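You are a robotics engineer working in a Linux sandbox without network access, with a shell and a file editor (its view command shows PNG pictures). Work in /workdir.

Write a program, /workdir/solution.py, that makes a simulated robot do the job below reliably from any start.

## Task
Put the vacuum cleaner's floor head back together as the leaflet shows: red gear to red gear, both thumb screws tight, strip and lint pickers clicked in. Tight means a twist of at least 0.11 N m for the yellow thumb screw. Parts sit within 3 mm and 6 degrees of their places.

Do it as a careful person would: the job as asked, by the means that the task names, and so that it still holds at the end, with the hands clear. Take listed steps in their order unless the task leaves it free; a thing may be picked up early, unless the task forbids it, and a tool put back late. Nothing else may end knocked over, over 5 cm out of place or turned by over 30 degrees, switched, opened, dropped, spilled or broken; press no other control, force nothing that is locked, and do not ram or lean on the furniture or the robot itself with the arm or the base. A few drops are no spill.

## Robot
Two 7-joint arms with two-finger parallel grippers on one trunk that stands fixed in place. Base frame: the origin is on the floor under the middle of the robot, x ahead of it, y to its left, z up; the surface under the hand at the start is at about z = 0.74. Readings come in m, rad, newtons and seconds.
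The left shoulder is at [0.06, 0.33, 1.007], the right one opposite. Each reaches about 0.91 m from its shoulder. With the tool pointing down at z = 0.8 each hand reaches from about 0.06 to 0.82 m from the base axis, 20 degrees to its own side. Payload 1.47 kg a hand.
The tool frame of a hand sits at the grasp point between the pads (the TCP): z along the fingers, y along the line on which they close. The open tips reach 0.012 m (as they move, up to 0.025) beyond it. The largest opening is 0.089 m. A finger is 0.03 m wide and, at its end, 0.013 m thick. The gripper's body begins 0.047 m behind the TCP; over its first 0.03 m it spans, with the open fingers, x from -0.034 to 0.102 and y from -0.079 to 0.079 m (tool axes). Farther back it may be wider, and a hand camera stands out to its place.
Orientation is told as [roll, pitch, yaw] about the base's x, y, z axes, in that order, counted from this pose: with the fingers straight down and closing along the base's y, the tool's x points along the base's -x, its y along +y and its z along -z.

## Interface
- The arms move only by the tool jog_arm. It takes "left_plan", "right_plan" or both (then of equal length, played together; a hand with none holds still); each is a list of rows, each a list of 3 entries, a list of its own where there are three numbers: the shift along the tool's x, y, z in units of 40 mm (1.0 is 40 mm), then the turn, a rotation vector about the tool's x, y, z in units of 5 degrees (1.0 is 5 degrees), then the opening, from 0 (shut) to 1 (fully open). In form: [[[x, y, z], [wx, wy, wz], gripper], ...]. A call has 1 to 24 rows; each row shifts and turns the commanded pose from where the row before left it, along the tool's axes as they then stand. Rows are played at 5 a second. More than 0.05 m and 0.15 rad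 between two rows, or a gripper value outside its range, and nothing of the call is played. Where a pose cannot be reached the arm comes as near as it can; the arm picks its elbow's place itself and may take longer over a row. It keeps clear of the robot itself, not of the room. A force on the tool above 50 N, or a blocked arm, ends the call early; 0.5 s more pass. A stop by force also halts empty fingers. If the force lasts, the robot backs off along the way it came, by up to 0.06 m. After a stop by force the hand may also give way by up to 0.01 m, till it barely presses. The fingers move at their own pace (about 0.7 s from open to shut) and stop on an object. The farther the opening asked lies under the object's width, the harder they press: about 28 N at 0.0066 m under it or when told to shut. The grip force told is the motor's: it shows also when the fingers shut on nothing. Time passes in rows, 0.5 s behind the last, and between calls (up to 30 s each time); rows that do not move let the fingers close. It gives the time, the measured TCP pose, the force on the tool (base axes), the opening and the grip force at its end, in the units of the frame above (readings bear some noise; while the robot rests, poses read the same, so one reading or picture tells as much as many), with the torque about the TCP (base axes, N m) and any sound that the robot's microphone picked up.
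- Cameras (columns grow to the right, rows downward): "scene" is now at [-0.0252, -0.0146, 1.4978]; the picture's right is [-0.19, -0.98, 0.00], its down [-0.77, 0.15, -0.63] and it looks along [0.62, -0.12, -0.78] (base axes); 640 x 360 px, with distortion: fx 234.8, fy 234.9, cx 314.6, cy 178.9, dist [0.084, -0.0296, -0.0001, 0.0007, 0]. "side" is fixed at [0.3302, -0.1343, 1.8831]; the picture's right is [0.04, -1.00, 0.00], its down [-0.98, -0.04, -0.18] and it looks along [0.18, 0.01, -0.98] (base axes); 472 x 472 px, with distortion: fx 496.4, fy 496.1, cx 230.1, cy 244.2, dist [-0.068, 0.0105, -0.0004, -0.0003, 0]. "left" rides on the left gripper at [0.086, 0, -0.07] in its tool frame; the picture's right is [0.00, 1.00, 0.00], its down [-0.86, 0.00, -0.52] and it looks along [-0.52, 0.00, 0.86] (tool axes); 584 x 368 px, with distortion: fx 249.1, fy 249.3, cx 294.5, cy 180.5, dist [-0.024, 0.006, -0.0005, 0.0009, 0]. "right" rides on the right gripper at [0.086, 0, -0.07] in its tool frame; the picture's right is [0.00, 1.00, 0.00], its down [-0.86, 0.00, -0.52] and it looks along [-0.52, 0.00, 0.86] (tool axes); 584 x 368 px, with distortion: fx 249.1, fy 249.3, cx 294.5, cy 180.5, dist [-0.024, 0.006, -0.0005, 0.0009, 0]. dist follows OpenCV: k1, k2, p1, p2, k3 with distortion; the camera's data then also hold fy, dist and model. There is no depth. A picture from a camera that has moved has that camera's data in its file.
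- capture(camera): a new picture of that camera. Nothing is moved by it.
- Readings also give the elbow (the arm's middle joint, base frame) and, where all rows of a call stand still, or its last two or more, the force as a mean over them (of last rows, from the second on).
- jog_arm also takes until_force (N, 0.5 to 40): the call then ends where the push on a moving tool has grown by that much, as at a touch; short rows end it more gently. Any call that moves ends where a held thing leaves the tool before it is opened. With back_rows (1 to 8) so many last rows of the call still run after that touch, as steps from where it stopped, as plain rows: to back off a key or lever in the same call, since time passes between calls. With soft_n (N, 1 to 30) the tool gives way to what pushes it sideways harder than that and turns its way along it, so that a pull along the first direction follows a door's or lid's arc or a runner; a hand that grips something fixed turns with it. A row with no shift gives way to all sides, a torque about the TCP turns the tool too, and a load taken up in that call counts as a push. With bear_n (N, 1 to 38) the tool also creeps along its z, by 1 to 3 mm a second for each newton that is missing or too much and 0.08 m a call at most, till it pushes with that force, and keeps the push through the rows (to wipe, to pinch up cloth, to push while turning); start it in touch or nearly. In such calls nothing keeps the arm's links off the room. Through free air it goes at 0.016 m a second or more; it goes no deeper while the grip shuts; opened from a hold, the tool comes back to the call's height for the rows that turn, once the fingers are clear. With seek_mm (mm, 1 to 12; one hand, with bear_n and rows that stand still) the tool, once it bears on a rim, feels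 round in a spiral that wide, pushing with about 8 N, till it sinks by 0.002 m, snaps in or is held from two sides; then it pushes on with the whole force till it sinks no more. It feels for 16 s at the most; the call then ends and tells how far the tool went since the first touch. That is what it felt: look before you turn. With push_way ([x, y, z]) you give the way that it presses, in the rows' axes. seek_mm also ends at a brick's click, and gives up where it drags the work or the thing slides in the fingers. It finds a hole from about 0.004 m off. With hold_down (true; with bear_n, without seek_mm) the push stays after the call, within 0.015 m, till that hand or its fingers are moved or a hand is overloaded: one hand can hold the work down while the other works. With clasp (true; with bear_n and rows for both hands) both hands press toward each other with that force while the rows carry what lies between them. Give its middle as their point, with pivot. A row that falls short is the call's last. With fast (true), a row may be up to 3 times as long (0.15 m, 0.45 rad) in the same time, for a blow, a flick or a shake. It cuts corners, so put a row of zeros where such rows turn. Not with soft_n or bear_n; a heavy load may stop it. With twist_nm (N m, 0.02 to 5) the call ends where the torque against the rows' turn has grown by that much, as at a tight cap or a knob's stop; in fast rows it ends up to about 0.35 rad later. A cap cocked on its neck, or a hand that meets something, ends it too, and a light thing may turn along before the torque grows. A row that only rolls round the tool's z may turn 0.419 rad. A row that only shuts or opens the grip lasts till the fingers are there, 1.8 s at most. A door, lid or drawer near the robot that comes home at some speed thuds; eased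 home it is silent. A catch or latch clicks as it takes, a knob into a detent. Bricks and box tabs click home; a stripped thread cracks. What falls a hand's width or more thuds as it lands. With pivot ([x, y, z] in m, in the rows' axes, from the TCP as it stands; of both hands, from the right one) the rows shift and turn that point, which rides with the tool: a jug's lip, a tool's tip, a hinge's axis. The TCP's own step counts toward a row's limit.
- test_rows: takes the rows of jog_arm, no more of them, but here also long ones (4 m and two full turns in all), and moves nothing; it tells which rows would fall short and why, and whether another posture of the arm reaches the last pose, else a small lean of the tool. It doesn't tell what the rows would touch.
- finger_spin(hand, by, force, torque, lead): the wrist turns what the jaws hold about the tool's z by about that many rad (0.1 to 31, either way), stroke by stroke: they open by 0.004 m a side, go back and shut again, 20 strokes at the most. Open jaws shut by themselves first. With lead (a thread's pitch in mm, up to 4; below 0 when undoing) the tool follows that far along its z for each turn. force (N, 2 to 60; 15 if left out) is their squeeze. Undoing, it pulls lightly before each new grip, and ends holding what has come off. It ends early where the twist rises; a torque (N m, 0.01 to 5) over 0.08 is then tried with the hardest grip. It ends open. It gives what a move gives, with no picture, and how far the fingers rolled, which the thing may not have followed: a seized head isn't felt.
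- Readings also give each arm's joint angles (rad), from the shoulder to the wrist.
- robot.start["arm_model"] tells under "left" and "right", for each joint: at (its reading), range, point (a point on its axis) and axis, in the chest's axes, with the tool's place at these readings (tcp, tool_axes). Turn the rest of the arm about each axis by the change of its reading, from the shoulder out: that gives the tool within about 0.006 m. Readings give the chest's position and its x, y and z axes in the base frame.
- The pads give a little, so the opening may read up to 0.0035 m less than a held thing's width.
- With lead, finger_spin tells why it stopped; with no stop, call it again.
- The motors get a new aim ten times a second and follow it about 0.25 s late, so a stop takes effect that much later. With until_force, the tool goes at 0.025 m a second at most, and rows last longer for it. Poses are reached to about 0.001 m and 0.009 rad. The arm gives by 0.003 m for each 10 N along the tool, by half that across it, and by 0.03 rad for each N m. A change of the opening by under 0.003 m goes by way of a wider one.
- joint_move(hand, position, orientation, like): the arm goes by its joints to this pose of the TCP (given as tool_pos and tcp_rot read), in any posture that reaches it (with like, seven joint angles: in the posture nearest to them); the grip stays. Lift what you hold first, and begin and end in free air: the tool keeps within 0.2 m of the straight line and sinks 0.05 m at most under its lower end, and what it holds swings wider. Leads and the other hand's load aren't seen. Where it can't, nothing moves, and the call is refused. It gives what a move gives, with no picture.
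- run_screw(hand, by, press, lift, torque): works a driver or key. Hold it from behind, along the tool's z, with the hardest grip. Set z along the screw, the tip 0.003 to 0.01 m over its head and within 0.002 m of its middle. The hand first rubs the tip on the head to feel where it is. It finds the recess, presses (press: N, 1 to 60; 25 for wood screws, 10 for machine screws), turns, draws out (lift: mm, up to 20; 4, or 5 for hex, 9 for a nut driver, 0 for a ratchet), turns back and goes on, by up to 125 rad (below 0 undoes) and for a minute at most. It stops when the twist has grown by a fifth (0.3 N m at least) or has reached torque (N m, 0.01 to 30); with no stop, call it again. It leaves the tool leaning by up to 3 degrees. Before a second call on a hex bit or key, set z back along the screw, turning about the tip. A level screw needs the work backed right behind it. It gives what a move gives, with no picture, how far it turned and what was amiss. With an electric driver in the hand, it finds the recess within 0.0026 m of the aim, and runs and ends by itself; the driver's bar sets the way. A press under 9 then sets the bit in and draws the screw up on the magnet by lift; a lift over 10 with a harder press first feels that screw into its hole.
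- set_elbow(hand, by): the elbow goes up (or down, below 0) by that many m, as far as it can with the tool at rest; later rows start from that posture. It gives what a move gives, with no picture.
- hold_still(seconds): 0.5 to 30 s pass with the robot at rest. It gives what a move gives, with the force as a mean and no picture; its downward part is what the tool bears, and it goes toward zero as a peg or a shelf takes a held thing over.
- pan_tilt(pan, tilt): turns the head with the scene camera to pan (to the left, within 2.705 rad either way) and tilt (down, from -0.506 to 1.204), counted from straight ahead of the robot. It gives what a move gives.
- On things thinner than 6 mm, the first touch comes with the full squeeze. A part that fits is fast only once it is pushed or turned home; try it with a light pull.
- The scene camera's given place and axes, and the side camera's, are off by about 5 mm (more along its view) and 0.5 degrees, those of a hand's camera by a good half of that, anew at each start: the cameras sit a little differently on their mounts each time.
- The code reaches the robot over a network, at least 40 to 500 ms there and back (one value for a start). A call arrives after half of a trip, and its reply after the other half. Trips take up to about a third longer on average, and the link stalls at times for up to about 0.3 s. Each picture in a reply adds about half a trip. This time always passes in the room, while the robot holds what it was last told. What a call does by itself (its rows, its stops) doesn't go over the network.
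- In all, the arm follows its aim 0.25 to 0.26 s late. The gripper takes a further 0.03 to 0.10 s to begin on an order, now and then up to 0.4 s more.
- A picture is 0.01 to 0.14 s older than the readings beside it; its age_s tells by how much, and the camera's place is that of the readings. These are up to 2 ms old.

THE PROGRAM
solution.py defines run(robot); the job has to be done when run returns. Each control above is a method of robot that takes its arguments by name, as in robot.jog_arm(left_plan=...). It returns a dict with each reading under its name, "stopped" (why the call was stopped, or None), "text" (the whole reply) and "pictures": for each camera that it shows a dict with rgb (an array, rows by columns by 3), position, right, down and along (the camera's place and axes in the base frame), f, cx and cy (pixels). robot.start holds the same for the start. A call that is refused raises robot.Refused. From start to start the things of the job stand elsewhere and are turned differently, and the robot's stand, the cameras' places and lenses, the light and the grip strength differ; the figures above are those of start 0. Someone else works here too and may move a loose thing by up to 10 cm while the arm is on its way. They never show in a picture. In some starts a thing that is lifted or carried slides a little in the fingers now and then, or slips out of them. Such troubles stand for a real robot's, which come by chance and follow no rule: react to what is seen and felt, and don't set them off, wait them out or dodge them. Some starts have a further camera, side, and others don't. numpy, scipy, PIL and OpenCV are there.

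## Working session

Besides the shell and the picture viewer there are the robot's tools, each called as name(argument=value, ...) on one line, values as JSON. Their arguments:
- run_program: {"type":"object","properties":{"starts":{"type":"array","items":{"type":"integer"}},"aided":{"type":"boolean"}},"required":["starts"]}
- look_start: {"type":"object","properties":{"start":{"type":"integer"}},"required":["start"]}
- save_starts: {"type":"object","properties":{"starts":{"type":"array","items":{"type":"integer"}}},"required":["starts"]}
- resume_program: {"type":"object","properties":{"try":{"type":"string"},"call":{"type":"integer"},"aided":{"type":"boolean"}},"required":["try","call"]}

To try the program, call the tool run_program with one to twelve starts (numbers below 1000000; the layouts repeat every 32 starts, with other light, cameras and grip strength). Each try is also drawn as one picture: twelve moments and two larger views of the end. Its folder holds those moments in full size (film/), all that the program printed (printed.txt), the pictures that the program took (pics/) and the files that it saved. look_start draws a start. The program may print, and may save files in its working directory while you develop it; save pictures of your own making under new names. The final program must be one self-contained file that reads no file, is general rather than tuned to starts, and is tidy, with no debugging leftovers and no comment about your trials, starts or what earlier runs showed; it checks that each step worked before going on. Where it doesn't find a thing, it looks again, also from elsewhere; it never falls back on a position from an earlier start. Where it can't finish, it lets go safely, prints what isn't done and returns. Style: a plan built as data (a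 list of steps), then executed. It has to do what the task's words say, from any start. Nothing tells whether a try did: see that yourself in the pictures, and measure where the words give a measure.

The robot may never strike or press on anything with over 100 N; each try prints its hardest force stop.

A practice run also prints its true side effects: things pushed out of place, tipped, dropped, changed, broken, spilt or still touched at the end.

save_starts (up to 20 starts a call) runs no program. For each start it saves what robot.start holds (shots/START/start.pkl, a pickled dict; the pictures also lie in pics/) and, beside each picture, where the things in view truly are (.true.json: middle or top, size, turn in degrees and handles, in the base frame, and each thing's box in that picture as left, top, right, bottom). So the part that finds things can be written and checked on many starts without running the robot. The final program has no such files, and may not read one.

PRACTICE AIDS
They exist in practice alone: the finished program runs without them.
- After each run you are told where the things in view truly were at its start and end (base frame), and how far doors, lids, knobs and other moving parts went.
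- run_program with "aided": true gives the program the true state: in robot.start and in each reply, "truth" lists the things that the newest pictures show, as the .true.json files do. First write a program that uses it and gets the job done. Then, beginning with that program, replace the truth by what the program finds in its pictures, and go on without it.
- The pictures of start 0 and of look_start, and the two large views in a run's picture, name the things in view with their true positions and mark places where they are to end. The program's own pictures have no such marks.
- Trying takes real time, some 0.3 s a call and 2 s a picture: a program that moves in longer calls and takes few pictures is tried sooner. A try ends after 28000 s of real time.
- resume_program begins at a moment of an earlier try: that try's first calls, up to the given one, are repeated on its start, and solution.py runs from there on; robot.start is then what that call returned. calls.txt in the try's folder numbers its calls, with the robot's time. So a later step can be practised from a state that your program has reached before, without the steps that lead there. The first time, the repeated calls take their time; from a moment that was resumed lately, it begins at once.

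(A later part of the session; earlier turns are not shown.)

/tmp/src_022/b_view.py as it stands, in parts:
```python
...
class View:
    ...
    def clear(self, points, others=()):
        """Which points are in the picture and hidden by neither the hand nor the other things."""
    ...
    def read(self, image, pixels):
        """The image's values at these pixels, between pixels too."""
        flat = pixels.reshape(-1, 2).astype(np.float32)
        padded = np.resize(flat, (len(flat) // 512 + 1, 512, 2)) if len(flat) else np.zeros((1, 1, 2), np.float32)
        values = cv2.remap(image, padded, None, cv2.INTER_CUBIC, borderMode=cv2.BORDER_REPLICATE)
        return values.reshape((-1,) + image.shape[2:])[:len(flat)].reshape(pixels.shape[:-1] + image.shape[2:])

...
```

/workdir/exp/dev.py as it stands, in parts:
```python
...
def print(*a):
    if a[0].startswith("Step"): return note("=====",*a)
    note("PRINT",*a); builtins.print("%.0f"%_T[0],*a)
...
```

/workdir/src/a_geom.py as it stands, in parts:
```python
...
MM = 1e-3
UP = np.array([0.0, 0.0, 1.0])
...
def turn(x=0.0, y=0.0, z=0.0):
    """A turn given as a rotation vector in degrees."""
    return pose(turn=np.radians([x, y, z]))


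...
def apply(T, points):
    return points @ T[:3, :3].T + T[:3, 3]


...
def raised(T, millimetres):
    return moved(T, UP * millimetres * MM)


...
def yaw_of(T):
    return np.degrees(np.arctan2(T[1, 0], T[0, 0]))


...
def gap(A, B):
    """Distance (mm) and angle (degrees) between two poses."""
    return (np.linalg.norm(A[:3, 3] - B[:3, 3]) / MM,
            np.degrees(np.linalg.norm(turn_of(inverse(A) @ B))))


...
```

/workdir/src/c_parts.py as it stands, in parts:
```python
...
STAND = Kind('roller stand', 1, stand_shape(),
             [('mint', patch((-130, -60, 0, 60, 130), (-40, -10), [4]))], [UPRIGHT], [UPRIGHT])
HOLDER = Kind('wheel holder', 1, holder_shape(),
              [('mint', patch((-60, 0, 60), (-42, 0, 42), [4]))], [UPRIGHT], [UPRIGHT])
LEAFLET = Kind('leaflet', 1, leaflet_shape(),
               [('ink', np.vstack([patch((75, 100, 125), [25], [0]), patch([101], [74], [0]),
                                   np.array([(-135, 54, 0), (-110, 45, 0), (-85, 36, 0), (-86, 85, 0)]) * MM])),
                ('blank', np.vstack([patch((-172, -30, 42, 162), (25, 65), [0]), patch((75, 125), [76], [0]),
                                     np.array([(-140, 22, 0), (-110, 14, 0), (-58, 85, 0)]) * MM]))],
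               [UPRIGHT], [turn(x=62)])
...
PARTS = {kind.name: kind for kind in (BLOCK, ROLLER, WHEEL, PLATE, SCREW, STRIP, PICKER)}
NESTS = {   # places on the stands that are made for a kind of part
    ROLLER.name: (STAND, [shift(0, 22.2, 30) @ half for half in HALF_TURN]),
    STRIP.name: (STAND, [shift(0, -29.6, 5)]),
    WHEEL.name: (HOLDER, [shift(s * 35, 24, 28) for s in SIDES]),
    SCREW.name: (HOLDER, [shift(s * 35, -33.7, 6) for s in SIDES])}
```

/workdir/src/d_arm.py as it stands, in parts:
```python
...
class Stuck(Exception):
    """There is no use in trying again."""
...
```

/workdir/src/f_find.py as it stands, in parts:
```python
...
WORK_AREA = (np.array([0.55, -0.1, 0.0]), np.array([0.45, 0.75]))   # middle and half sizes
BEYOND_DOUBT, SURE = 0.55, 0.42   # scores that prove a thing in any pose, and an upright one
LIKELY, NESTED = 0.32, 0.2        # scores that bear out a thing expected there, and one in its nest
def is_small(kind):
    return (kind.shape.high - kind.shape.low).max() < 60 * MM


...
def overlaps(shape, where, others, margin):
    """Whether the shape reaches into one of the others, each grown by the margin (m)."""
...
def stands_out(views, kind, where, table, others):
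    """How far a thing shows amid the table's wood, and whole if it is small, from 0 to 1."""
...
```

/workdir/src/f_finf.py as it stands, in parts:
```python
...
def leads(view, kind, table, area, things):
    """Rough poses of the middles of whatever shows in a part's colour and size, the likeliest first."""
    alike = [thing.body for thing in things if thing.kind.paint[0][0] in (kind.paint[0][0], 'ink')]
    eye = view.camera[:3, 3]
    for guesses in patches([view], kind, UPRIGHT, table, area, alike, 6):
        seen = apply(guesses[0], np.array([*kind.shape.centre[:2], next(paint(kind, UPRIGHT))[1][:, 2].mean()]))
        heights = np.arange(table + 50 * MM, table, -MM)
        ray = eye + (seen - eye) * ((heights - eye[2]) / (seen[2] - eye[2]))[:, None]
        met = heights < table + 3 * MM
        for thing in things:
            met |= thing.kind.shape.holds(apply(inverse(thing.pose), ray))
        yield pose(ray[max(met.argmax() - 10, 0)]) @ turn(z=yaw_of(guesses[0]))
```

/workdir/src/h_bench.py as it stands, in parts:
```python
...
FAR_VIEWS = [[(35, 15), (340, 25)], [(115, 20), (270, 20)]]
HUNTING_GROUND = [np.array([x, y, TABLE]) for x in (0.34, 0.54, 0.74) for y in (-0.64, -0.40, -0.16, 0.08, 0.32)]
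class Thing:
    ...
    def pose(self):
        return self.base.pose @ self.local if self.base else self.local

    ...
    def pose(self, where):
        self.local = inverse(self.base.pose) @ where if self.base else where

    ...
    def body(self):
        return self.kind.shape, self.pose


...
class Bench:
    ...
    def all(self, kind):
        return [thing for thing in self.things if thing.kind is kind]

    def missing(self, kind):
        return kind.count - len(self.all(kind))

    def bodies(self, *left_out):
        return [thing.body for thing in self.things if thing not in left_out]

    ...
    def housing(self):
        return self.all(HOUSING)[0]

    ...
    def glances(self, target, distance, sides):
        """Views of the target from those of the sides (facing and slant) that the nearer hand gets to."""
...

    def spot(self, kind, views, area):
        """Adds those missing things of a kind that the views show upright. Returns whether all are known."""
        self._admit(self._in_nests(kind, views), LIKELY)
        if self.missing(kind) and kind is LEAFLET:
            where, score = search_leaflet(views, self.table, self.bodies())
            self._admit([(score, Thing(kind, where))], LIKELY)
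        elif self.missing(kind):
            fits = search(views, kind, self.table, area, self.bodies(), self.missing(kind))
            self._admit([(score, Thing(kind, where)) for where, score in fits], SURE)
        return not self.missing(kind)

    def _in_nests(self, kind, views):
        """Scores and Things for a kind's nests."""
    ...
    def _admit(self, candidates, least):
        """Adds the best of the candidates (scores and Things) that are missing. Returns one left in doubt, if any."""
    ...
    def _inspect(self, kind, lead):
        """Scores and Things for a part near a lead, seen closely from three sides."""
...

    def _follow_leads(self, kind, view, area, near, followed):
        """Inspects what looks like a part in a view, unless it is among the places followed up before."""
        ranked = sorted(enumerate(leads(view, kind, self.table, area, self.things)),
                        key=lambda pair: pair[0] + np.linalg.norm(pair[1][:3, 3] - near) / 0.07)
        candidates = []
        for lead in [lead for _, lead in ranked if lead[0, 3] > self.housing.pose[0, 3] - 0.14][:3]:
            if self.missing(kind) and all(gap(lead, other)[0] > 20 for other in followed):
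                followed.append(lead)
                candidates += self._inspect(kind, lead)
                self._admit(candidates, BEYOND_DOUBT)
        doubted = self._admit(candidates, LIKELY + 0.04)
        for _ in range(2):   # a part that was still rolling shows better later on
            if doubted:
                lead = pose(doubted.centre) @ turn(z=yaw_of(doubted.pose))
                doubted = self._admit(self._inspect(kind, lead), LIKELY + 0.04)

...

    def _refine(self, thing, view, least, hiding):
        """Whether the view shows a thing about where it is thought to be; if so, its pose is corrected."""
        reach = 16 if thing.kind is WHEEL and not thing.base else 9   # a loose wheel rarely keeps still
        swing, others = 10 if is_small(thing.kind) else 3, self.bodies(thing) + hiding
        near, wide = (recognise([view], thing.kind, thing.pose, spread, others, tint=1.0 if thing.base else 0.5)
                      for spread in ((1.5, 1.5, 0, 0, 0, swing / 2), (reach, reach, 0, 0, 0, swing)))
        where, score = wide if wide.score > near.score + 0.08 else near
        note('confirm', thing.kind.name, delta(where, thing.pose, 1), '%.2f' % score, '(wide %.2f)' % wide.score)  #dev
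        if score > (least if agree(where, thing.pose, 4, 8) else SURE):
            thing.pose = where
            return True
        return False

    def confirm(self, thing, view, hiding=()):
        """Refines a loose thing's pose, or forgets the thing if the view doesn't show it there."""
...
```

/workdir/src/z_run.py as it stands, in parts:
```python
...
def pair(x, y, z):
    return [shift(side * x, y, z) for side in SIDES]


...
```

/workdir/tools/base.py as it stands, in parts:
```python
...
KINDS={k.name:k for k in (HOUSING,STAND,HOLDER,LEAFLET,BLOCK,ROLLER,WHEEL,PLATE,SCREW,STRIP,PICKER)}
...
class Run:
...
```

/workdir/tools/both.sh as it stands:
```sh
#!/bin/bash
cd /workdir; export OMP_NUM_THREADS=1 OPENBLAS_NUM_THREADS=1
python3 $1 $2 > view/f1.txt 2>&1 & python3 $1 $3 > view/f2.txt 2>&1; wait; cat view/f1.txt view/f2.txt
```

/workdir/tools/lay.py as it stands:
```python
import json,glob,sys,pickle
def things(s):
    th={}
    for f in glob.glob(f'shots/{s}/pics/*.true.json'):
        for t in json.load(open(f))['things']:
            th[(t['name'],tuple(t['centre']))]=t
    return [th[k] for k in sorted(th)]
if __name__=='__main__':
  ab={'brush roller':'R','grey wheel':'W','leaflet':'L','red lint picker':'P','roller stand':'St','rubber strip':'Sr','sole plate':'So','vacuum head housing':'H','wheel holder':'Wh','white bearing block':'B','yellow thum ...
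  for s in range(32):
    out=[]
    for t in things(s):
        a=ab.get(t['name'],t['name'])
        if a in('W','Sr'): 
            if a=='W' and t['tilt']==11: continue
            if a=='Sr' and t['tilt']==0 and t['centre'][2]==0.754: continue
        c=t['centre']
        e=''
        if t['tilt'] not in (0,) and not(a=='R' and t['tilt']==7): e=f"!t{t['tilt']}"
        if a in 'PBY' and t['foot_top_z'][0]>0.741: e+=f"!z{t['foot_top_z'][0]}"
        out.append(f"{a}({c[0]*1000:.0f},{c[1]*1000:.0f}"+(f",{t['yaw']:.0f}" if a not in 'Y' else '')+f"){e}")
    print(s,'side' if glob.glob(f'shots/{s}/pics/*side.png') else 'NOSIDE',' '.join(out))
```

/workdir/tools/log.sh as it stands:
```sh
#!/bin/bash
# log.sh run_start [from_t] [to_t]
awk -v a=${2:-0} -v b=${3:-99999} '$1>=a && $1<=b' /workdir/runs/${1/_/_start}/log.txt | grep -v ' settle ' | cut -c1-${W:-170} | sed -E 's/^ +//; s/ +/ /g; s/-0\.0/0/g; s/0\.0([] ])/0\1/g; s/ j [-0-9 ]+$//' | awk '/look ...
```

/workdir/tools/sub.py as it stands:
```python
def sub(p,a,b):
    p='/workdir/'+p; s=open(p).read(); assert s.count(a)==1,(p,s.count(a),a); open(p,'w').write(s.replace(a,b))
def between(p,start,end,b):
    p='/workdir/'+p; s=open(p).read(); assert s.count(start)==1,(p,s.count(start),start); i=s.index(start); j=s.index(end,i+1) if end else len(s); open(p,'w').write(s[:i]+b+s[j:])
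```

```bash
cd /workdir; tools/log.sh 026_77 0 200 | grep -E "admit|doubt|TAKE|mount" | sed -E 's/(#[0-9]+[lr] )+//; s/bearing //' | cut -c1-150; cat src/f_find.py; cat tools/v.py; sed -n '5,60p' tools/base.py
```

```text
32.6 admit housing [515.1 -191.3 740][0 0 -97.6] 0.44
32.6 admit leaflet [838.4 -298.7 740][49.2 -46.6 -77.6] 0.46
59.3 mount right [-2.5 0.3 -4.8][0.3 0.2 0.2] H [511.8 -191.6 740][0 0 -97.8] 0.69
59.3 admit leaflet [835.4 -299.1 740][49.0 -46.9 -78.1] 0.64
110.4 mount left [0.8 1.1 -3.4][0.4 0.1 0.1] H [511.8 -191.6 740][0 0 -97.6] 0.64
110.4 admit sole plate [575.9 -524.6 740][0 0 -16.2] 0.65
110.4 admit roller stand [731.7 -178.1 740][0 0 -92.5] 0.48
110.4 admit wheel holder [617.8 72.3 740][0 0 -111.4] 0.52
110.4 admit brush roller [754.1 -179.7 770][0 0 -92.6] nest 0.69
110.4 admit rubber strip [702.4 -177.8 745.0][0 0 -92.4] nest 0.50
110.4 admit wheel [652.9 96.3 768.0][0 0 -110.8] nest 0.83
110.4 admit wheel [627.4 30.9 768.0][0 0 -111.3] nest 0.83
110.4 admit thumb screw [456.8 149.7 740][0 0 0] 0.64
110.4 admit thumb screw [519.1 192.9 740][0 0 0] 0.58
110.4 admit lint picker [776.2 75.8 740][0 0 171.2] 0.63
110.4 admit lint picker [499.6 28.4 740][0 0 156.3] 0.60
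110.4 admit block [678.8 205.5 740][0 0 51.6] 0.50
110.4 doubt block [615.2 -601.5 744.7][0 0 75.6] 0.39
145.1 doubt block [622.3 -601.5 744.7][0 0 71.5] 0.25
154.0 admit block [631.3 -609.3 744.7][0 0 74.0] 0.47
154.0 TAKE block left cost 0.5 lean 0 w 24 [678.8 205.5 740][0 0 51.6]


# ------------------------------------------------------------------ finding things

WORK_AREA = (np.array([0.55, -0.1, 0.0]), np.array([0.45, 0.75]))   # middle and half sizes
BEYOND_DOUBT, SURE = 0.55, 0.42   # scores that prove a thing in any pose, and an upright one
LIKELY, NESTED = 0.32, 0.2        # scores that bear out a thing expected there, and one in its nest


def is_small(kind):
    return (kind.shape.high - kind.shape.low).max() < 60 * MM


def resting(kind, rest):
    """The pose of a thing that rests at the origin with this turn."""
    return pose(-UP * kind.shape.lowest(rest).round(3)) @ rest


def paint(kind, where):
    """The kind's colours, each with points that show it; white takes on the wood's hue unless it faces up."""
    for colour, points in kind.paint:
        points = apply(where, points)
        yield colour, points[points[:, 2] > points[:, 2].max() - 3 * MM] if colour == 'white' else points


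def paint_share(views, kind, where, others=()):
    """How far the views show the kind's colours where they should be, from 0 to 1."""
    shares = []
    for colour, points in paint(kind, where):
        seen = np.concatenate([view.read(view.share(colour), view.project(points[view.clear(points, others)]))
                               for view in views])
        if len(seen):
            shares.append(np.clip(seen.mean() / 0.6, 0, 1))
    return float(np.mean(shares)) if shares else 0.5


def best_views(views, kind, where, others=(), count=3):
    """Those of the views that show a thing largest."""
    points = apply(where, kind.shape.points[::len(kind.shape.points) // 60 + 1])
    worth = np.array([view.clear(points, others).mean() / np.linalg.norm(view.camera[:3, 3] - where[:3, 3])
                      for view in views])
    return [views[i] for i in np.argsort(-worth)[:count] if worth[i] > max(0.3 * worth.max(), 0.3)]


def recognise(views, kind, guess, spread=ON_TABLE, others=(), frame=None, tint=1.0):
    """Fits a kind's shape near the guess; the score counts its edges and, with the weight tint, its colours."""
    views = best_views(views, kind, guess, others)
    if not views:
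        return Fit(guess, 0.0)
    where, score = fit(views, kind.shape, guess, spread, others, frame)
    return Fit(where, score * (1 - tint + tint * paint_share(views, kind, where, others)))


def shares_at(views, colour, points, others=()):
    """The colour's share at points near one level, and how well each of the points was seen."""
    total, weight = np.zeros(points.shape[:-1]), np.zeros(points.shape[:-1])
    for view in views:
        pixels = view.project(points)
        seen = view.within(pixels) & (view.read(view.open_to(points[..., 2].min(), others), pixels / 4) > 0.5)
        worth = seen / ((points - view.camera[:3, 3]) ** 2).sum(axis=-1)
        total += worth * view.read(view.share(colour), pixels)
        weight += worth
    return total / np.maximum(weight, 1e-9), weight > 0


def level_grid(area, height, cell):
    (x, y, _), (across_x, across_y) = area
    grid = np.mgrid[x - across_x:x + across_x:cell, y - across_y:y + across_y:cell, height:height + 1]
    return np.moveaxis(grid[..., 0], 0, -1)


def patches(views, kind, rest, level, area, others, count):
    """Places where a patch of the kind's colour and outline shows; each with its likely poses, the best first."""
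    shape, rest, small = kind.shape, resting(kind, rest), is_small(kind)
    cell, yaw_step = (2.5 * MM, 20) if small else (5 * MM, 5)
    colour, points = next(paint(kind, rest))
    above = points[:, 2].mean()
    grid = level_grid(area, level + above, cell)
    share, seen = shares_at(views, colour, grid, others)
    share = np.where(seen, share - 0.4, 0).astype(np.float32)

    half = int(np.linalg.norm(shape.points, axis=1).max() / cell) + 7
    size, back = 2 * half + 1, inverse(rest)
    cells = np.mgrid[-half:half + 1, -half:half + 1, -1:0].reshape(3, -1).T * cell
    outline = shape.hides(apply(back, cells), apply(back, 100 * UP), 0.5 * MM).reshape(size, size).astype(np.float32)
    surround = cv2.dilate(outline, np.ones((11, 11))) - cv2.dilate(outline, np.ones((5, 5) if small else (3, 3)))
    pattern = outline / outline.sum() - surround / surround.sum()
    repeats = sum(abs((rest @ alike @ back)[2, 2] - 1) < 1e-6 for alike in kind.alike)
    yaws = np.arange(0, 360 / repeats, yaw_step)
    turned = (cv2.warpAffine(pattern, cv2.getRotationMatrix2D((half, half), yaw, 1), (size, size)) for yaw in yaws)
    merits = np.array([cv2.filter2D(share, -1, one, borderType=cv2.BORDER_CONSTANT) for one in turned])

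    best = merits.max(axis=0)
    least = max(0.2, 0.4 * best.max())
    for _ in range(count):
        i, j = np.unravel_index(best.argmax(), best.shape)
        if best[i, j] < least:
            return
        near = np.s_[max(i - 4, 0):i + 5, max(j - 4, 0):j + 5]
        by_yaw = merits[(slice(None),) + near].reshape(len(yaws), -1)
        tops = by_yaw.max(axis=1)
        peaks = (tops > 0.7 * best[i, j]) & (small | (tops == grey_dilation(tops, 7, mode='wrap')))
        places = grid[near].reshape(-1, 3)[by_yaw.argmax(axis=1)] - UP * above
        yield [pose(places[k]) @ turn(z=yaws[k]) @ rest for k in np.argsort(-tops) if peaks[k]]
        ridges = cv2.connectedComponents((best > 0.6 * best[i, j]).astype(np.uint8))[1]
        best[(ridges == ridges[i, j]) & small] = 0
        best[np.linalg.norm(grid - grid[i, j], axis=-1) < (20 * MM if small else 90 * MM)] = 0


def overlaps(shape, where, others, margin):
    """Whether the shape reaches into one of the others, each grown by the margin (m)."""
    points = apply(where, shape.points)
    for other, place in others:
        local = apply(inverse(place), points)
        near = ((local >= other.low - margin) & (local <= other.high + margin)).all(axis=1)
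        if near.any() and other.holds(local[near], margin).any():
            return True
    return False


def touches(shape, where, others, margin):
    """Whether a shape comes within the margin (mm) of one of the others."""
    return overlaps(shape, where, others, margin * MM) or any(
        overlaps(other, place, [(shape, where)], margin * MM) for other, place in others)


def stands_out(views, kind, where, table, others):
    """How far a thing shows amid the table's wood, and whole if it is small, from 0 to 1."""
    angles = np.radians(np.arange(0, 360, 15))
    ways = np.c_[np.cos(angles), np.sin(angles), 0 * angles]
    points = apply(where, kind.shape.points)
    around = points[(points @ ways.T).argmax(axis=0)] + 12 * MM * ways
    around[:, 2] = table
    hiding = [(kind.shape, where), *others]
    shares = [view.read(view.share('wood'), view.project(around[view.clear(around, hiding)])) for view in views]
    wood = np.concatenate([np.ones(3)] + shares).mean()
    whole = max(view.clear(points, others).mean() for view in views) if is_small(kind) else 1.0
    return float(min(wood / 0.7, 1) * min(whole / 0.7, 1))


def search(views, kind, table, area, others, count=1):
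    """Fits of up to so many things of a kind that lie on the table or on a base, the best first."""
    found = []
    for rest, level in itertools.product(kind.rests, (table, table + 4.7 * MM) if is_small(kind) else [table]):
        for guesses in patches(views, kind, rest, level, area, others, 3 * count + 4):
            if level > table and not overlaps(kind.shape, raised(guesses[0], -3), others, 1 * MM):
                continue
            spread = (11, 11, 0, 0, 0, 10) if is_small(kind) else (12, 12, 0, 0, 0, 3)
            rough = max((recognise(views, kind, guess, spread, others) for guess in guesses), key=lambda f: f.score)
            where, score = recognise(views, kind, rough.pose, (3, 3, 0, 0, 0, 4), others)
            found.append(Fit(where, score * stands_out(views, kind, where, table, others)))
    kept = []
    for candidate in sorted(found, key=lambda f: -f.score):
        if len(kept) < count and not overlaps(kind.shape, candidate.pose, others, -1.5 * MM) and not any(
                gap(candidate.pose, other.pose)[0] < 20 for other in kept):
            kept.append(candidate)
    return kept


def search_leaflet(views, table, others):
    """The Fit of the leaflet, which stands behind the work and faces the robot; its print tells."""
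    grid = np.mgrid[0.5:1.05:0.006, -0.6:0.4:0.008, table:table + 1].reshape(3, -1).T
    guesses = []
    for yaw in range(-126, -53, 3):
        turned, merit = turn(z=yaw) @ LEAFLET.rests[0], np.ones(len(grid))
        for colour, points in LEAFLET.paint:
            likely = merit >= 0.2 * merit.max()
            share, seen = shares_at(views, colour, grid[likely, None] + apply(turned, points))
            merit[~likely] = 0
            merit[likely] *= np.maximum((share - 0.7 * seen).mean(axis=1), 0)
        guesses.append((merit.max(), pose(grid[merit.argmax()]) @ turned))
    guesses.sort(key=lambda guess: -guess[0])
    return max((recognise(views, LEAFLET, guess, (8, 8, 0, 0, 0, 3), others) for _, guess in guesses[:8]),
               key=lambda found: found.score)
# v.py cols scale crop|- draw(0/1) run:idx,idx ...
exec(open('/workdir/tools/base.py').read())
cols,sc,crop,dr=int(sys.argv[1]),float(sys.argv[2]),sys.argv[3],int(sys.argv[4]); ims=[]
for a in sys.argv[5:]:
    n,ix=a.split(':'); n=n.replace('_','_start'); R=Run(n)
    for i in ix.split(','):
        v=R[int(i)]; ims.append(draw(v,v.items if dr else [],sc,None if crop=='-' else list(map(int,crop.split(',')))))
mont(ims,cols)
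    d=pickle.load(open(f,'rb')); l=Lens(); l.mount=d['mount']; l.wood=d.get('wood',np.array([-.05,.33,.05])); v=View(d,l,d['told']@inverse(CAMERA),d['opening']); v.d=d; v.name=os.path.basename(f)[:-4]; return v
def show(T): return f"{np.round(T[:3,3]*1e3,2)} {np.round(np.degrees(turn_of(T)),2)}"
def draw(v,items,sc=3,crop=None):
    im=cv2.resize(v.rgb[...,::-1],None,fx=sc,fy=sc,interpolation=cv2.INTER_CUBIC)
    cols=[(0,255,0),(255,0,255),(0,255,255),(255,255,0),(0,0,255)]
    for k,(s,T) in enumerate(items):
        _,px,_=v.edges(s,T,[it for j,it in enumerate(items) if j!=k])
        for p in px: cv2.circle(im,tuple(np.round(((p+.5)*sc-.5)*4).astype(int)),4,cols[k%5],-1,cv2.LINE_AA,2)
    if crop: im=im[int(crop[1]*sc):int(crop[3]*sc),int(crop[0]*sc):int(crop[2]*sc)]
    im=im.copy(); cv2.putText(im,v.name,(4,14),0,0.5,(0,255,255),1)
    return im
def mont(ims,cols,out='/workdir/view/a.png'):
    h=max(i.shape[0] for i in ims); w=max(i.shape[1] for i in ims)
    ims=[np.pad(i,((0,h-i.shape[0]),(0,w-i.shape[1]),(0,0))) for i in ims]
    while len(ims)%cols: ims.append(ims[0]*0)
    cv2.imwrite(out,np.vstack([np.hstack(ims[i:i+cols]) for i in range(0,len(ims),cols)]))
import lay as _lay
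NAMES={'brush roller':'roller','grey wheel':'wheel','leaflet':'leaflet','red lint picker':'picker','roller stand':'stand','rubber strip':'strip','sole plate':'plate','vacuum head housing':'housing','wheel holder':'holder','white bearing block':'block','yellow thumb screw':'screw'}
def truth_poses(ths):
    out={}
    for t in ths:
        n=NAMES.get(t['name']); c=t['centre']
        if n is None: continue
        z={'roller':c[2],'wheel':c[2]}.get(n,t['foot_top_z'][0])
        T=pose((c[0],c[1],z))@turn(z=t['yaw'])
        if n=='housing': T=T@shift(y=-28.5)
        if n=='leaflet': T=T@shift(y=-96.5)
        if not any(gap(T,o)[0]<3 for o in out.get(n,[])): out.setdefault(n,[]).append(T)
    return out
def survey_views(s,run='013'):
    V=[load(f) for f in sorted(glob.glob(f'/workdir/runs/{run}_start{s}/[RL]?.pkl'))]
    for h in 'RL':
        W=[v for v in V if v.name[0]==h]; l=Lens()
        for v in W: v.lens=l
        l.learn_wood(W,.74)
    return V,truth_poses(_lay.things(s%32)+[t for v in V for t in (v.d['truth'] or [])])
def start_views(s):
    d=pickle.load(open(f'/workdir/shots/{s}/start.pkl','rb')); V=[]
    for h in('right','left'):
        v=View(d['pictures'][h],Lens(),89); v.lens.learn_wood([v],.74); v.name=h[0].upper()+'s'; v.d={'side':h}; V.append(v)
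    return V,truth_poses(_lay.things(s))
KINDS={k.name:k for k in (HOUSING,STAND,HOLDER,LEAFLET,BLOCK,ROLLER,WHEEL,PLATE,SCREW,STRIP,PICKER)}
def note(*a): pass
def _f(v): return '['+' '.join('%.1f'%x for x in v)+']'
def delta(A,B,world=0):
    if world: return _f((A[:3,3]-B[:3,3])*1e3)+_f(np.degrees(turn_of(A@inverse(B))))
    return show(shift(z=-20)@A@inverse(B)@shift(z=20))
class Run:
    def __init__(s,name):
        s.dir=glob.glob(f'/workdir/runs/{name}')[0]; s.L=pickle.load(open(s.dir+'/looks.pkl','rb'))
        s.files=[f for f in sorted(glob.glob(s.dir+'/pics/*.png'),key=lambda f:int(os.path.basename(f).split('_')[0])) if not os.path.basename(f).startswith('000')]
        s.lens={}
        for d in s.L:
            l=s.lens.setdefault(d['side'],Lens()); l.mount,l.wood=d['mount'],d['wood']
    def __getitem__(s,i):
        d=dict(s.L[i]); d['rgb']=cv2.imread(s.files[i])[...,::-1].copy()
```

```bash
cd /workdir; export OMP_NUM_THREADS=1; tools/log.sh 026_77 0 160 | grep -oE "#[0-9]+[lr]" | tr '\n' ' '; python3 tools/v.py 3 1 - 0 026_77:0,1,2,6,7,8
```

```text
#0r #1r #2r #3r #4r #5r #6l #7l #8l #9l #10l #11l #12r #13r 
```

View /workdir/view/a.png

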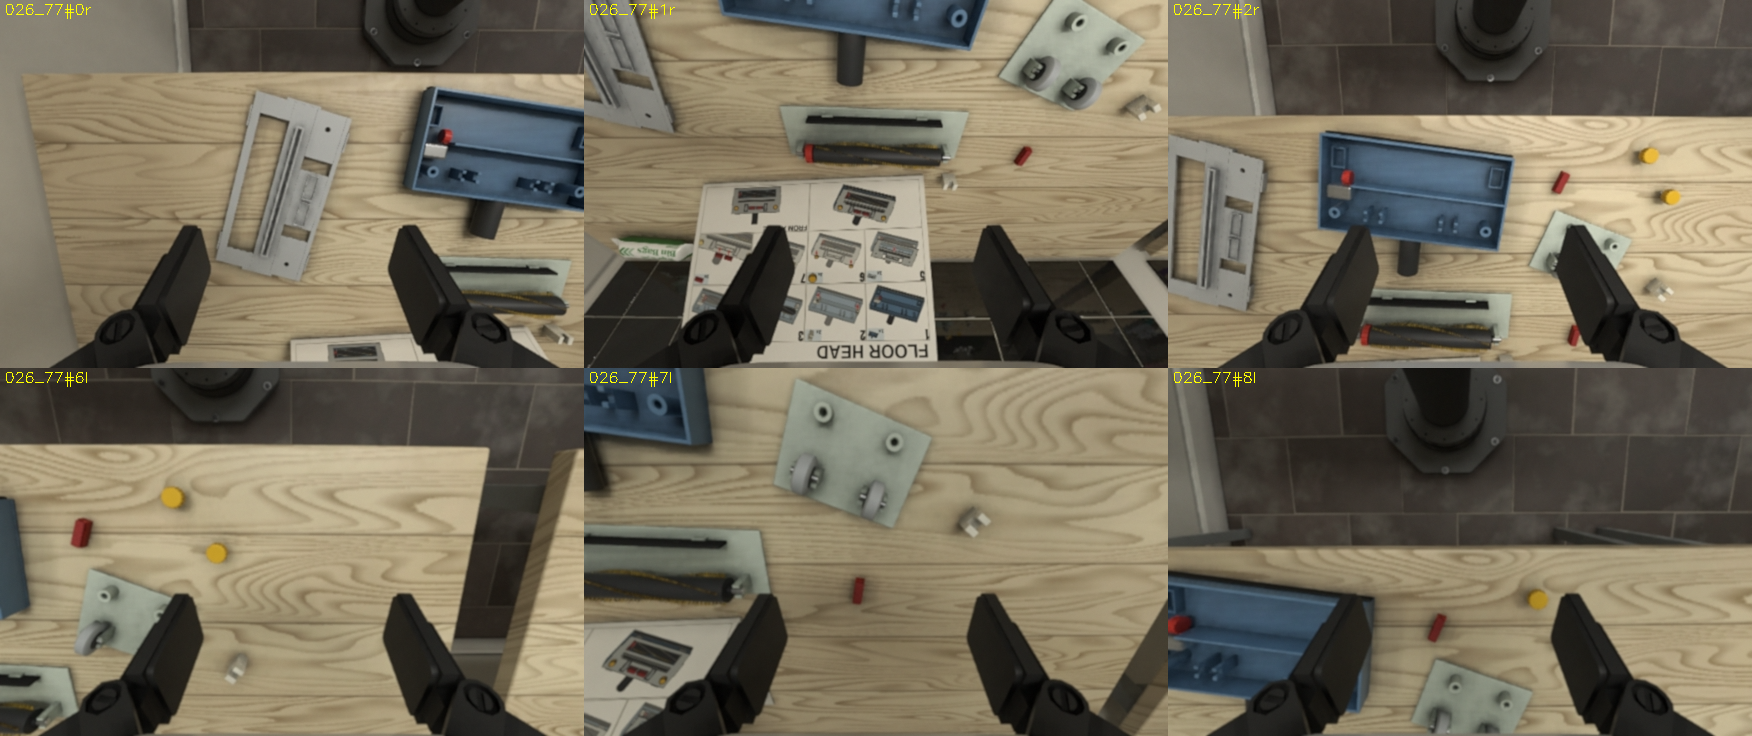

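```bash
cd /workdir; export OMP_NUM_THREADS=1; for d in runs/02[2456]_*; do awk -v n=${d#runs/} '/Step 2|===== bearing/{t=$1; exit} /admit bearing/{b=b" "$NF} /admit thumb/{s=s" "$NF} /admit lint/{p=p" "$NF} /doubt/{x=x" D:"$3 $NF} END{print n,t,"B"b,"S"s,"P"p,x}' $d/log.txt; done | sed 's/_start/_/' | cut -c1-150; cat src/b_view.py
```

```text
022_18 94.5 B 0.59 0.51 S 0.67 0.64 P 0.66 0.50  D:thumb0.00
022_27 101.5 B 0.63 0.63 S 0.67 0.63 P 0.62 0.56  D:brush0.00 D:thumb0.00
022_39 109.4 B 0.60 0.56 S 0.64 0.60 P 0.63 0.61  D:brush0.00 D:thumb0.00
022_45 99.6 B 0.59 0.42 S 0.82 0.79 P 0.69 0.67  D:thumb0.00
024_33 92.8 B 0.56 0.54 S 0.77 0.64 P 0.64 0.61  D:leaflet0.31 D:thumb0.00
024_38 307.7 B 0.68 0.65 S 0.66 0.83 P 0.63 0.59  D:thumb0.15 D:thumb0.12 D:thumb0.12 D:thumb0.00 D:thumb0.24 D:thumb0.00 D:thumb0.02 D:thumb0.00 D:th
024_40 100.2 B 0.56 0.54 S 0.68 0.63 P 0.53 0.52  D:thumb0.00
024_42 84.1 B 0.55 0.47 S 0.72 0.63 P 0.54 0.51  D:thumb0.00
024_43 109.2 B 0.61 0.45 S 0.65 0.63 P 0.63 0.58  D:housing0.40 D:thumb0.00
024_48 94.7 B 0.64 0.57 S 0.75 0.69 P 0.65 0.61  D:brush0.00 D:thumb0.00
024_52 89.1 B 0.64 0.64 S 0.74 0.71 P 0.69 0.63  D:thumb0.00
024_54 110.6 B 0.59 0.56 S 0.70 0.67 P 0.71 0.64  D:thumb0.00
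025_32 170.5 B 0.50 0.66 S 0.68 0.63 P 0.55 0.45  D:thumb0.00 D:bearing0.41
025_34 95.8 B 0.60 0.52 S 0.68 0.63 P 0.65 0.57  D:thumb0.00
025_35 96.4 B 0.62 0.51 S 0.74 0.65 P 0.65 0.60  D:thumb0.00
025_36 131.8 B 0.47 0.47 S 0.62 0.61 P 0.63 0.58  D:wheel0.41 D:thumb0.00 D:thumb0.00
025_37 110.5 B 0.64 0.59 S 0.77 0.72 P 0.65 0.58  D:thumb0.00
025_41 89.2 B 0.53 0.52 S 0.70 0.61 P 0.76 0.66  D:thumb0.00
025_44 100.3 B 0.54 0.46 S 0.71 0.60 P 0.70 0.52  D:thumb0.00
025_46 120.0 B 0.58 0.56 S 0.69 0.58 P 0.67 0.59  D:housing0.36 D:leaflet0.32 D:leaflet0.29 D:thumb0.00
025_47 95.0 B 0.61 0.58 S 0.71 0.66 P 0.67 0.60  D:thumb0.00
025_59 88.2 B 0.69 0.67 S 0.73 0.72 P 0.65 0.63  D:brush0.00 D:thumb0.00
025_62 102.0 B 0.65 0.60 S 0.75 0.66 P 0.69 0.58  D:thumb0.00
025_71 163.6 B 0.66 0.62 S 0.74 0.67 P 0.66 0.64  D:brush0.00 D:brush0.34 D:thumb0.00 D:brush0.00
026_62 100.2 B 0.70 0.62 S 0.76 0.69 P 0.72 0.56 
026_71 116.6 B 0.64 0.52 S 0.69 0.68 P 0.64 0.64 
026_77 154.0 B 0.50 0.47 S 0.64 0.58 P 0.63 0.60  D:bearing0.39 D:bearing0.25
026_81 94.0 B 0.64 0.54 S 0.67 0.63 P 0.68 0.62 
026_82 87.7 B 0.60 0.57 S 0.75 0.68 P 0.72 0.52 
026_83 86.0 B 0.60 0.48 S 0.68 0.65 P 0.66 0.63 
026_85 98.8 B 0.44 0.43 S 0.63 0.60 P 0.61 0.60  D:housing0.39
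026_87 106.1 B 0.58 0.56 S 0.68 0.64 P 0.66 0.57 


# ------------------------------------------------------------------ the hand

FULL_OPENING = 89.0
TOOL_DOWN = turn(y=180)
CAMERA = shift(86.35, 0, -70.05) @ turn(y=-31.22) @ turn(z=90)


def tip_reach(opening):
    """How far (mm) the finger tips stand beyond the TCP at this opening (mm)."""
    return float(np.sqrt(55.0 ** 2 - (opening / 2 - 9.0) ** 2) - 30.0)


@functools.lru_cache(maxsize=None)
def hand_shape(opening):
    """Fingers, their links, the gripper's body, its camera and the wrist, in the tool frame."""
    tip, inner = tip_reach(opening), opening / 2
    solids = [box((-36, 36), (-50, 50), (-260, -47)), box((36, 104), (-26, 26), (-130, -47))]
    for side in (-1, 1):
        solids += [box((-15, 15), (side * inner, side * (inner + 13)), (tip - 40, tip)),
                   box((-18, 18), (side * inner, side * (inner + 35)), (-70, tip - 36))]
    return Shape(solids, 4.0)


@functools.lru_cache(maxsize=None)
def hand_in_view(opening):
    """The part of the hand that its own camera sees."""
    solids = hand_shape(opening).solids
    return Shape([solid._replace(edges=False) for solid in solids[:1] + solids[2:]])


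# ------------------------------------------------------------------ pictures

TONES = np.array([[0.25, 0.5, 0.25], [1, 0, -1], [-0.5, 1, -0.5]], np.float32)   # bright, warm, green
COLOURS = {   # bounds of the three tones, as logarithms of their ratios to the table's wood
    'wood': ((-9, 9), (-0.12, 0.2), (-0.04, 0.04)),
    'blue': ((-9, 9), (-9, -0.44), (-0.15, 0.1)),
    'grey': ((-0.65, 9), (-0.42, -0.18), (-0.09, -0.016)),
    'mint': ((-0.65, 9), (-0.42, -0.15), (-0.016, 0.06)),
    'white': ((-0.5, 9), (-0.26, -0.09), (-0.06, 0.0)),
    'dark': ((-9, -0.5), (-0.5, -0.05), (-0.12, 0.08)),
    'ink': ((-9, -0.6), (-9, 9), (-9, 9)),
    'blank': ((-0.55, 9), (-9, 9), (-9, 9)),
    'red': ((-9, 9), (0.1, 9), (-9, -0.15)),
    'yellow': ((-9, 9), (0.3, 9), (0.08, 9))}
COLOUR_BLUR = np.array([0.2, 0.06, 0.015], np.float32)


class Lens:
    """What is learnt about one camera: how it sits on its mount and how it renders the wood."""

    def __init__(self):
        self.mount = np.eye(4)
        self.wood = np.zeros(3, np.float32)

    def learn_wood(self, views, table):
        grid = np.mgrid[0.4:0.8:0.01, -0.6:0.4:0.01, table:table + 1].reshape(3, -1).T
        tones = np.vstack([view.read(view.tones, view.project(grid[view.clear(grid)])) for view in views])
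        self.wood = np.percentile(tones, 70, axis=0)
        for _ in range(5):
            self.wood = np.median(tones[np.abs(tones - self.wood)[:, 1] < 0.12], axis=0)


class View:
    """A picture from a hand's camera, with the camera's model."""

    def __init__(self, picture, lens, tool, opening):
        self.rgb = np.asarray(picture['rgb'])
        self.focal = np.array([picture['f'], picture.get('fy', picture['f'])], float)
        self.centre = np.array([picture['cx'], picture['cy']], float)
        self.dist = np.array(picture.get('dist', np.zeros(5)), float)
        self.lens, self.tool, self.hand = lens, tool, hand_in_view(min(round(opening), FULL_OPENING))
        light = cv2.GaussianBlur(self.rgb.astype(np.float32), (0, 0), 0.6) + 12.0
        self.levels, self.tones = light @ TONES.T, np.log(light) @ TONES.T
        self.tones[..., 0] -= np.percentile(self.tones[::4, ::4, 0], 75)
        self.shares, self.past_hand = {}, None

    @property
    def camera(self):
        return self.tool @ CAMERA @ self.lens.mount

    def share(self, colour):
        """An image that is 1 where the picture has this colour and 0 where it has not."""
        if colour not in self.shares:
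            low, high = np.array(COLOURS[colour], np.float32).T + self.lens.wood
            within = np.minimum(self.tones - low, high - self.tones) / COLOUR_BLUR
            self.shares[colour] = np.clip(within.min(axis=2) + 0.5, 0, 1).astype(np.float32)
        return self.shares[colour]

    def pixels(self, points):
        """Pixels of points given in the camera's frame."""
        depth = np.maximum(points[..., 2], 1e-3)
        x, y = np.clip(points[..., 0] / depth, -2, 2), np.clip(points[..., 1] / depth, -2, 2)
        k1, k2, p1, p2, k3 = self.dist
        r = x * x + y * y
        bounded = np.minimum(r, 2.5)
        radial = 1 + bounded * (k1 + bounded * (k2 + bounded * k3))
        return np.stack([x * radial + 2 * p1 * x * y + p2 * (r + 2 * x * x),
                         y * radial + 2 * p2 * x * y + p1 * (r + 2 * y * y)], -1) * self.focal + self.centre

    def project(self, points):
        return self.pixels(apply(inverse(self.camera), points))

    def on_plane(self, pixels, height):
        """Where the rays through these pixels meet the level plane at this height."""
        matrix = np.array([[self.focal[0], 0, self.centre[0]], [0, self.focal[1], self.centre[1]], [0, 0, 1]])
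        flat = cv2.undistortPoints(np.asarray(pixels, float).reshape(-1, 1, 2), matrix, self.dist)[:, 0]
        camera = self.camera
        rays = np.c_[flat, np.ones(len(flat))] @ camera[:3, :3].T
        return camera[:3, 3] + rays * ((height - camera[2, 3]) / np.minimum(rays[:, 2:], -1e-3))

    def within(self, pixels, border=3):
        rows, columns = self.rgb.shape[:2]
        return ((pixels >= border) & (pixels < (columns - 1 - border, rows - 1 - border))).all(axis=-1)

    def clear(self, points, others=()):
        """Which points are in the picture and hidden by neither the hand nor the other things."""
        eye = self.camera[:3, 3]
        free = self.within(self.project(points))
        for shape, where in [(self.hand, self.tool), *others]:
            back = inverse(where)
            free[free] = ~shape.hides(apply(back, points[free]), apply(back, eye), 0.8 * MM)
        return free

    def open_to(self, height, others=()):
        """An image, a quarter as wide, that is 1 where nothing hides the plane at this height."""
        if others or self.past_hand is None:
            rows, columns = self.rgb.shape[:2]
            coarse = np.mgrid[0:rows:4, 0:columns:4][::-1].transpose(1, 2, 0)
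            clear = self.clear(self.on_plane(coarse, height), others).reshape(coarse.shape[:2])
            clear = cv2.erode(clear.astype(np.float32), np.ones((3, 3)))
            if others:
                return clear
            self.past_hand = clear
        return self.past_hand

    def read(self, image, pixels):
        """The image's values at these pixels, between pixels too."""
        flat = pixels.reshape(-1, 2).astype(np.float32)
        padded = np.resize(flat, (len(flat) // 512 + 1, 512, 2)) if len(flat) else np.zeros((1, 1, 2), np.float32)
        values = cv2.remap(image, padded, None, cv2.INTER_CUBIC, borderMode=cv2.BORDER_REPLICATE)
        return values.reshape((-1,) + image.shape[2:])[:len(flat)].reshape(pixels.shape[:-1] + image.shape[2:])

    def edges(self, shape, where, others=()):
        """Visible edge points of a shape (in its own frame), their pixels and their normals."""
        points, tangents = shape.edges(apply(inverse(where), self.camera[:3, 3]))
        free = self.clear(apply(where, points), others)
        points, tangents = points[free], tangents[free]
        pixels = self.project(apply(where, points))
        along = self.project(apply(where, points + 1e-4 * tangents)) - pixels
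        along /= np.maximum(np.linalg.norm(along, axis=1, keepdims=True), 1e-9)
        return points, pixels, np.c_[-along[:, 1], along[:, 0]]

    def steps(self, pixels, normals, reach):
        """Offsets along the normals and the strength of each step in tone or hue that lies there."""
        offsets = np.arange(-np.ceil(reach) - 1.5, np.ceil(reach) + 1.6, 0.5)
        line = pixels[:, None] + offsets[:, None] * normals[:, None]
        along = np.c_[normals[:, 1], -normals[:, 0]][:, None]
        profile = sum(self.read(self.levels, line + k * along) for k in (-1, 0, 1)) / 3
        slope = np.linalg.norm((profile[:, 2:] - profile[:, :-2]) * (1.0, 1.5, 1.5), axis=2)
        before, middle, after = slope[:, :-2], slope[:, 1:-1], slope[:, 2:]
        bend = np.minimum(before - 2 * middle + after, -1e-9)
        return (offsets[2:-2] + np.clip(0.25 * (before - after) / bend, -0.25, 0.25),
                middle * (middle >= before) * (middle > after) / profile[:, 2:-2, 0])

    def nearest_steps(self, pixels, normals, reach):
        """Offset and strength of the best step along each normal."""
        offsets, strength = self.steps(pixels, normals, reach)
        best = np.arange(len(pixels)), (np.sqrt(strength) * np.exp(-(offsets / reach) ** 2)).argmax(axis=1)
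        return offsets[best], strength[best]
```

```bash
cd /workdir; export OMP_NUM_THREADS=1
python3 - <<'E'
exec(open('tools/sub.py').read())
between('src/h_bench.py',"    def _follow_leads(","    def _refine(",'''    def _whereabouts(self, kind):
        return self.last_seen.get(kind.name, WORK_AREA[0]) * (1, 1, 0) + self.table * UP

    def _sweep(self, kind, sides):
        """Views from ever more places, each with its area, while a thing of the kind is missing.

        A stand that is made for the kind is checked on the way.
        """
        near, distance = self._whereabouts(kind), 0.27 if is_small(kind) or kind is HOLDER else 0.38
        base_kind, _ = NESTS.get(kind.name, (None, []))
        for target in [near] + sorted(HUNTING_GROUND, key=lambda target: np.linalg.norm(target - near)):
            for view in itertools.islice(self.glances(target, distance, sides), 1 if self.missing(kind) else 0):
                for base in self.all(base_kind):
                    if view.clear(apply(base.pose, base.kind.shape.points), self.bodies(base)).mean() > 0.5:
                        self.confirm(base, view)
                if base_kind:
                    self.hunt(base_kind)
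                yield view, (target, (0.8 * distance, 0.8 * distance))

    def _seek_upright(self, kind, sides):
        """Sweeps the bench for upright things; a stand is found with the parts that sit on it."""
        for view, area in self._sweep(kind, sides):
            if self.spot(kind, [view], area, BEYOND_DOUBT if is_small(kind) else SURE):
                for name in (name for name, (base_kind, _) in NESTS.items() if base_kind is kind):
                    self._admit(self._in_nests(PARTS[name], [view]), SURE)

    def _seek_lying(self, kind, sides, reach):
        """Sweeps the bench for parts in any pose: on bare wood, and within reach (m) of where one was last.

        What stays in doubt gets a second look at the end.
        """
        near, followed, candidates = self._whereabouts(kind), [], []
        for view, area in self._sweep(kind, sides):
            ranked = sorted(enumerate(leads(view, kind, self.table, area, self.things)),
                            key=lambda pair: pair[0] + np.linalg.norm(pair[1][0][:3, 3] - near) / 0.07)
            for lead, bare in [(lead, bare) for _, (lead, bare) in ranked
                               if lead[0, 3] > self.housing.pose[0, 3] - 0.14
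                               and (bare or np.linalg.norm(lead[:3, 3] - near) < reach)][:3]:
                if self.missing(kind) and all(gap(lead, other)[0] > 20 for other in followed):
                    followed.append(lead)
                    found = self._inspect(kind, lead)
                    self._admit(found, SURE if bare else BEYOND_DOUBT)
                    candidates += found
        for _ in range(3):
            doubted = self._admit(candidates, np.inf)
            if doubted:
                candidates = [one for one in candidates if np.linalg.norm(one[1].centre - doubted.centre) > 20 * MM]
                self._admit(self._inspect(kind, pose(doubted.centre) @ turn(z=yaw_of(doubted.pose))), LIKELY + 0.04)

    def hunt(self, kind, untouched=False):
        """Looks till all things of a kind are known. Untouched parts are first looked for as standing upright."""
        if kind.name not in PARTS:
            for sides in [[(0, 45)]] * 2 if kind is LEAFLET else FAR_VIEWS:
                self._seek_upright(kind, sides)
        else:
            if untouched:
                self._seek_upright(kind, FAR_VIEWS[0])
            for sides, reach in zip(FAR_VIEWS * 2, (0.14, 0.14, np.inf, np.inf)):
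                self._seek_lying(kind, sides, reach)
        if self.missing(kind):
            raise Stuck(f'no {kind.name} is to be found')

''')
sub('src/h_bench.py',"    def spot(self, kind, views, area):","    def spot(self, kind, views, area, least=SURE):")
sub('src/h_bench.py',"for where, score in fits], SURE)","for where, score in fits], least)")
sub('src/f_finf.py','''    """Rough poses of the middles of whatever shows in a part's colour and size, the likeliest first."""''',
'''    """Rough middles of what shows in a part's colour and size, the likeliest first, and whether it lies amid wood."""''')
sub('src/f_finf.py',"        yield pose(ray[max(met.argmax() - 10, 0)]) @ turn(z=yaw_of(guesses[0]))",
"""        middle = pose(ray[max(met.argmax() - 10, 0)]) @ turn(z=yaw_of(guesses[0]))
        yield middle, stands_out([view], kind, guesses[0], table, []) > 0.7""")
sub('src/f_find.py',"""    found = []
    for rest, level in""","""    found, bases = [], [body for body in others if body[0] in (STAND.shape, HOLDER.shape)]
    for rest, level in""")
sub('src/f_find.py',"not overlaps(kind.shape, raised(guesses[0], -3), others, 1 * MM)","not overlaps(kind.shape, raised(guesses[0], -3), bases, 1 * MM)")
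E
./mk.sh; sed -n '/^class Shape/,/def holds/p' src/a_geom.py | head -40; sed -n '60,80p' tools/base.py
```

```text
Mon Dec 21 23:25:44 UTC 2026
class Shape:
    """A union of boxes and cylinders with points sampled along its edges."""

    def __init__(self, solids, pitch=2.0):
        self.solids = solids
        self.pitch = pitch * MM
        self.middle = np.array([(s.low + s.high) / 2 for s in solids])
        self.half = np.array([(s.high - s.low) / 2 for s in solids])
        self.low = (self.middle - self.half).min(axis=0)
        self.high = (self.middle + self.half).max(axis=0)
        self.centre = (self.low + self.high) / 2
        self.index, self.unit, self.tangent = self._sample_edges()
        self.points = self.middle[self.index] + self.unit * self.half[self.index]

    def _spread(self, length):
        count = max(1, int(round(length / self.pitch)))
        return (np.arange(count) + 0.5) / count * 2 - 1

    def _sample_edges(self):
        rows = [np.zeros((0, 7))]
        for i, solid in enumerate(self.solids):
            if not solid.edges:
                continue
            for axis in range(3) if solid.axis is None else [solid.axis]:
                a, b = (axis + 1) % 3, (axis + 2) % 3
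                for side_a, side_b in itertools.product((-1, 1), repeat=2):
                    if solid.axis is None:
                        along = self._spread(2 * self.half[i, axis])
                        unit = np.zeros((len(along), 3))
                        unit[:, axis], unit[:, a], unit[:, b] = along, side_a, side_b
                        tangent, first, second = (np.eye(3)[[k] * len(along)] for k in (axis, a, b))
                    elif solid.filled or side_a > 0:
                        angle = (self._spread(np.pi * self.half[i, a]) + side_b) * np.pi / 2
                        first = np.zeros((len(angle), 3))
                        first[:, a], first[:, b] = np.cos(angle), np.sin(angle)
                        second = np.eye(3)[[axis] * len(angle)]
                        unit, tangent = first + side_a * second, np.cross(second, first)
                    else:
                        continue
                    points = self.middle[i] + unit * self.half[i]
        d=dict(s.L[i]); d['rgb']=cv2.imread(s.files[i])[...,::-1].copy()
        v=View(d,s.lens[d['side']],d['tcp'] if 'tcp' in d else d['told']@inverse(CAMERA),d['opening']); v.d=d; v.name=f"{s.dir[-11:].replace('start','').split('/')[-1]}#{i%len(s.L)}{d['side'][0]}"
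        v.things=[Thing(KINDS[n],p) for n,p,st in d['things']]
        v.items=[t.body for t in v.things]+([(KINDS[d['load'][0]].shape,v.tool@d['load'][1])] if d['load'] else [])
        return v
```

```bash
cd /workdir; export OMP_NUM_THREADS=1; cat > tools/t_bare.py <<'E'
exec(open('/workdir/tools/base.py').read())
name,kn,tx,ty,t0,t1=sys.argv[1],sys.argv[2],*map(float,sys.argv[3:7]); R=Run(name); kind=[k for n,k in KINDS.items() if kn in n][0]
for i,d in enumerate(R.L):
    if not t0<d['t']<t1: continue
    v=R[i]; c=v.camera; dist=(c[2,3]-.74)/-c[2,2]; tg=c[:3,3]+c[:3,2]*dist
    if dist<.25 or abs(np.degrees(np.arccos(-c[2,2]))-15)>3: continue
    L=list(leads(v,kind,.74,(tg,(.216,.216)),v.things))
    print(i,np.round(tg[:2]*1e3),' '.join(('*' if np.linalg.norm(l[:2,3]*1e3-(tx,ty))<30 else '')+'%d,%d'%tuple(l[:2,3]*1e3)+'B'*b for l,b in L),flush=True)
E
tools/both.sh tools/t_bare.py "026_start77 block 829 -43 110 2510" "025_start37 wheel 665 -210 410 1660"
```

```text
12 [ 614. -602.] 835,-427B 395,-650B 622,-602B 444,-550B 680,-613B 837,-498B
13 [ 539. -640.] 397,-678B 619,-604B 708,-505 322,-675 442,-552B 313,-850
22 [ 628. -608.] 404,-659B 841,-500B 618,-601B 445,-552B 681,-614B 401,-829B
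35 [ 692. -435.] 828,-222B 593,-587B 842,-495B 713,-498B 833,-280B 836,-345B
48 [ 697. -396.] 836,-404B 619,-594B 828,-214B 711,-500B 840,-480B 656,-479B
55 [ 640. -596.] 834,-400B 841,-500B 622,-601B 835,-420B 710,-505 447,-552B
56 [ 540. -401.] 510,-306 397,-513B 653,-514 588,-587B 624,-475B 608,-537
66 [ 507. -304.] 506,-303 395,-449B 592,-457B 292,-444 448,-523B
79 [ 538. -401.] 511,-303 396,-515B 652,-511 586,-587B 440,-545B 605,-537
91 [ 636. -539.] 834,-387B 629,-602B 841,-489B 673,-615 446,-550 834,-366B
107 [ 538. -640.] 396,-680B 619,-604B 708,-504 441,-551B 313,-852 494,-567B
114 [ 643. -596.] 835,-395B 842,-500B 622,-602B 835,-411B 711,-505 839,-449B
115 [ 538. -400.] 511,-305 395,-515B 651,-508 586,-586B 440,-544B 622,-468B
131 [ 697. -396.] 836,-405B 622,-595B 827,-212B 711,-501B 840,-478B 656,-480B
132 [ 338. -640.] 351,-503 114,-565 225,-675 497,-570B 380,-804 434,-552B
142 [ 338. -400.] 500,-304 326,-337 310,-219 364,-512 433,-534B 318,-504
143 [ 540. -161.] 507,-294 395,-359B 626,19
150 [ 682. -176.] 516,-294 829,-251B 640,15B 828,-182B
161 [ 697. -256.] 516,-299 *826,-41B 828,-232B 824,-100 748,-294 664,-475B
33 [ 543. -116.] 
40 [ 543. -161.] 
44 [540.  80.] 608,121B
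54 [ 685. -175.] 729,-199B 743,-64B
58 [ 341. -160.] 
65 [661. 109.] 614,126B 759,-7B 730,276B
69 [340.  79.] 467,214B
73 [ 540. -401.] 
80 [ 701. -398.] 731,-209B
87 [ 343. -402.] 155,-537B
94 [541. 321.] 604,130B
104 [701. 321.] 
111 [340. 320.] 
112 [ 541. -642.] 447,-795B
122 [ 645. -599.] 575,-767B
123 [ 341. -643.] 184,-699
```

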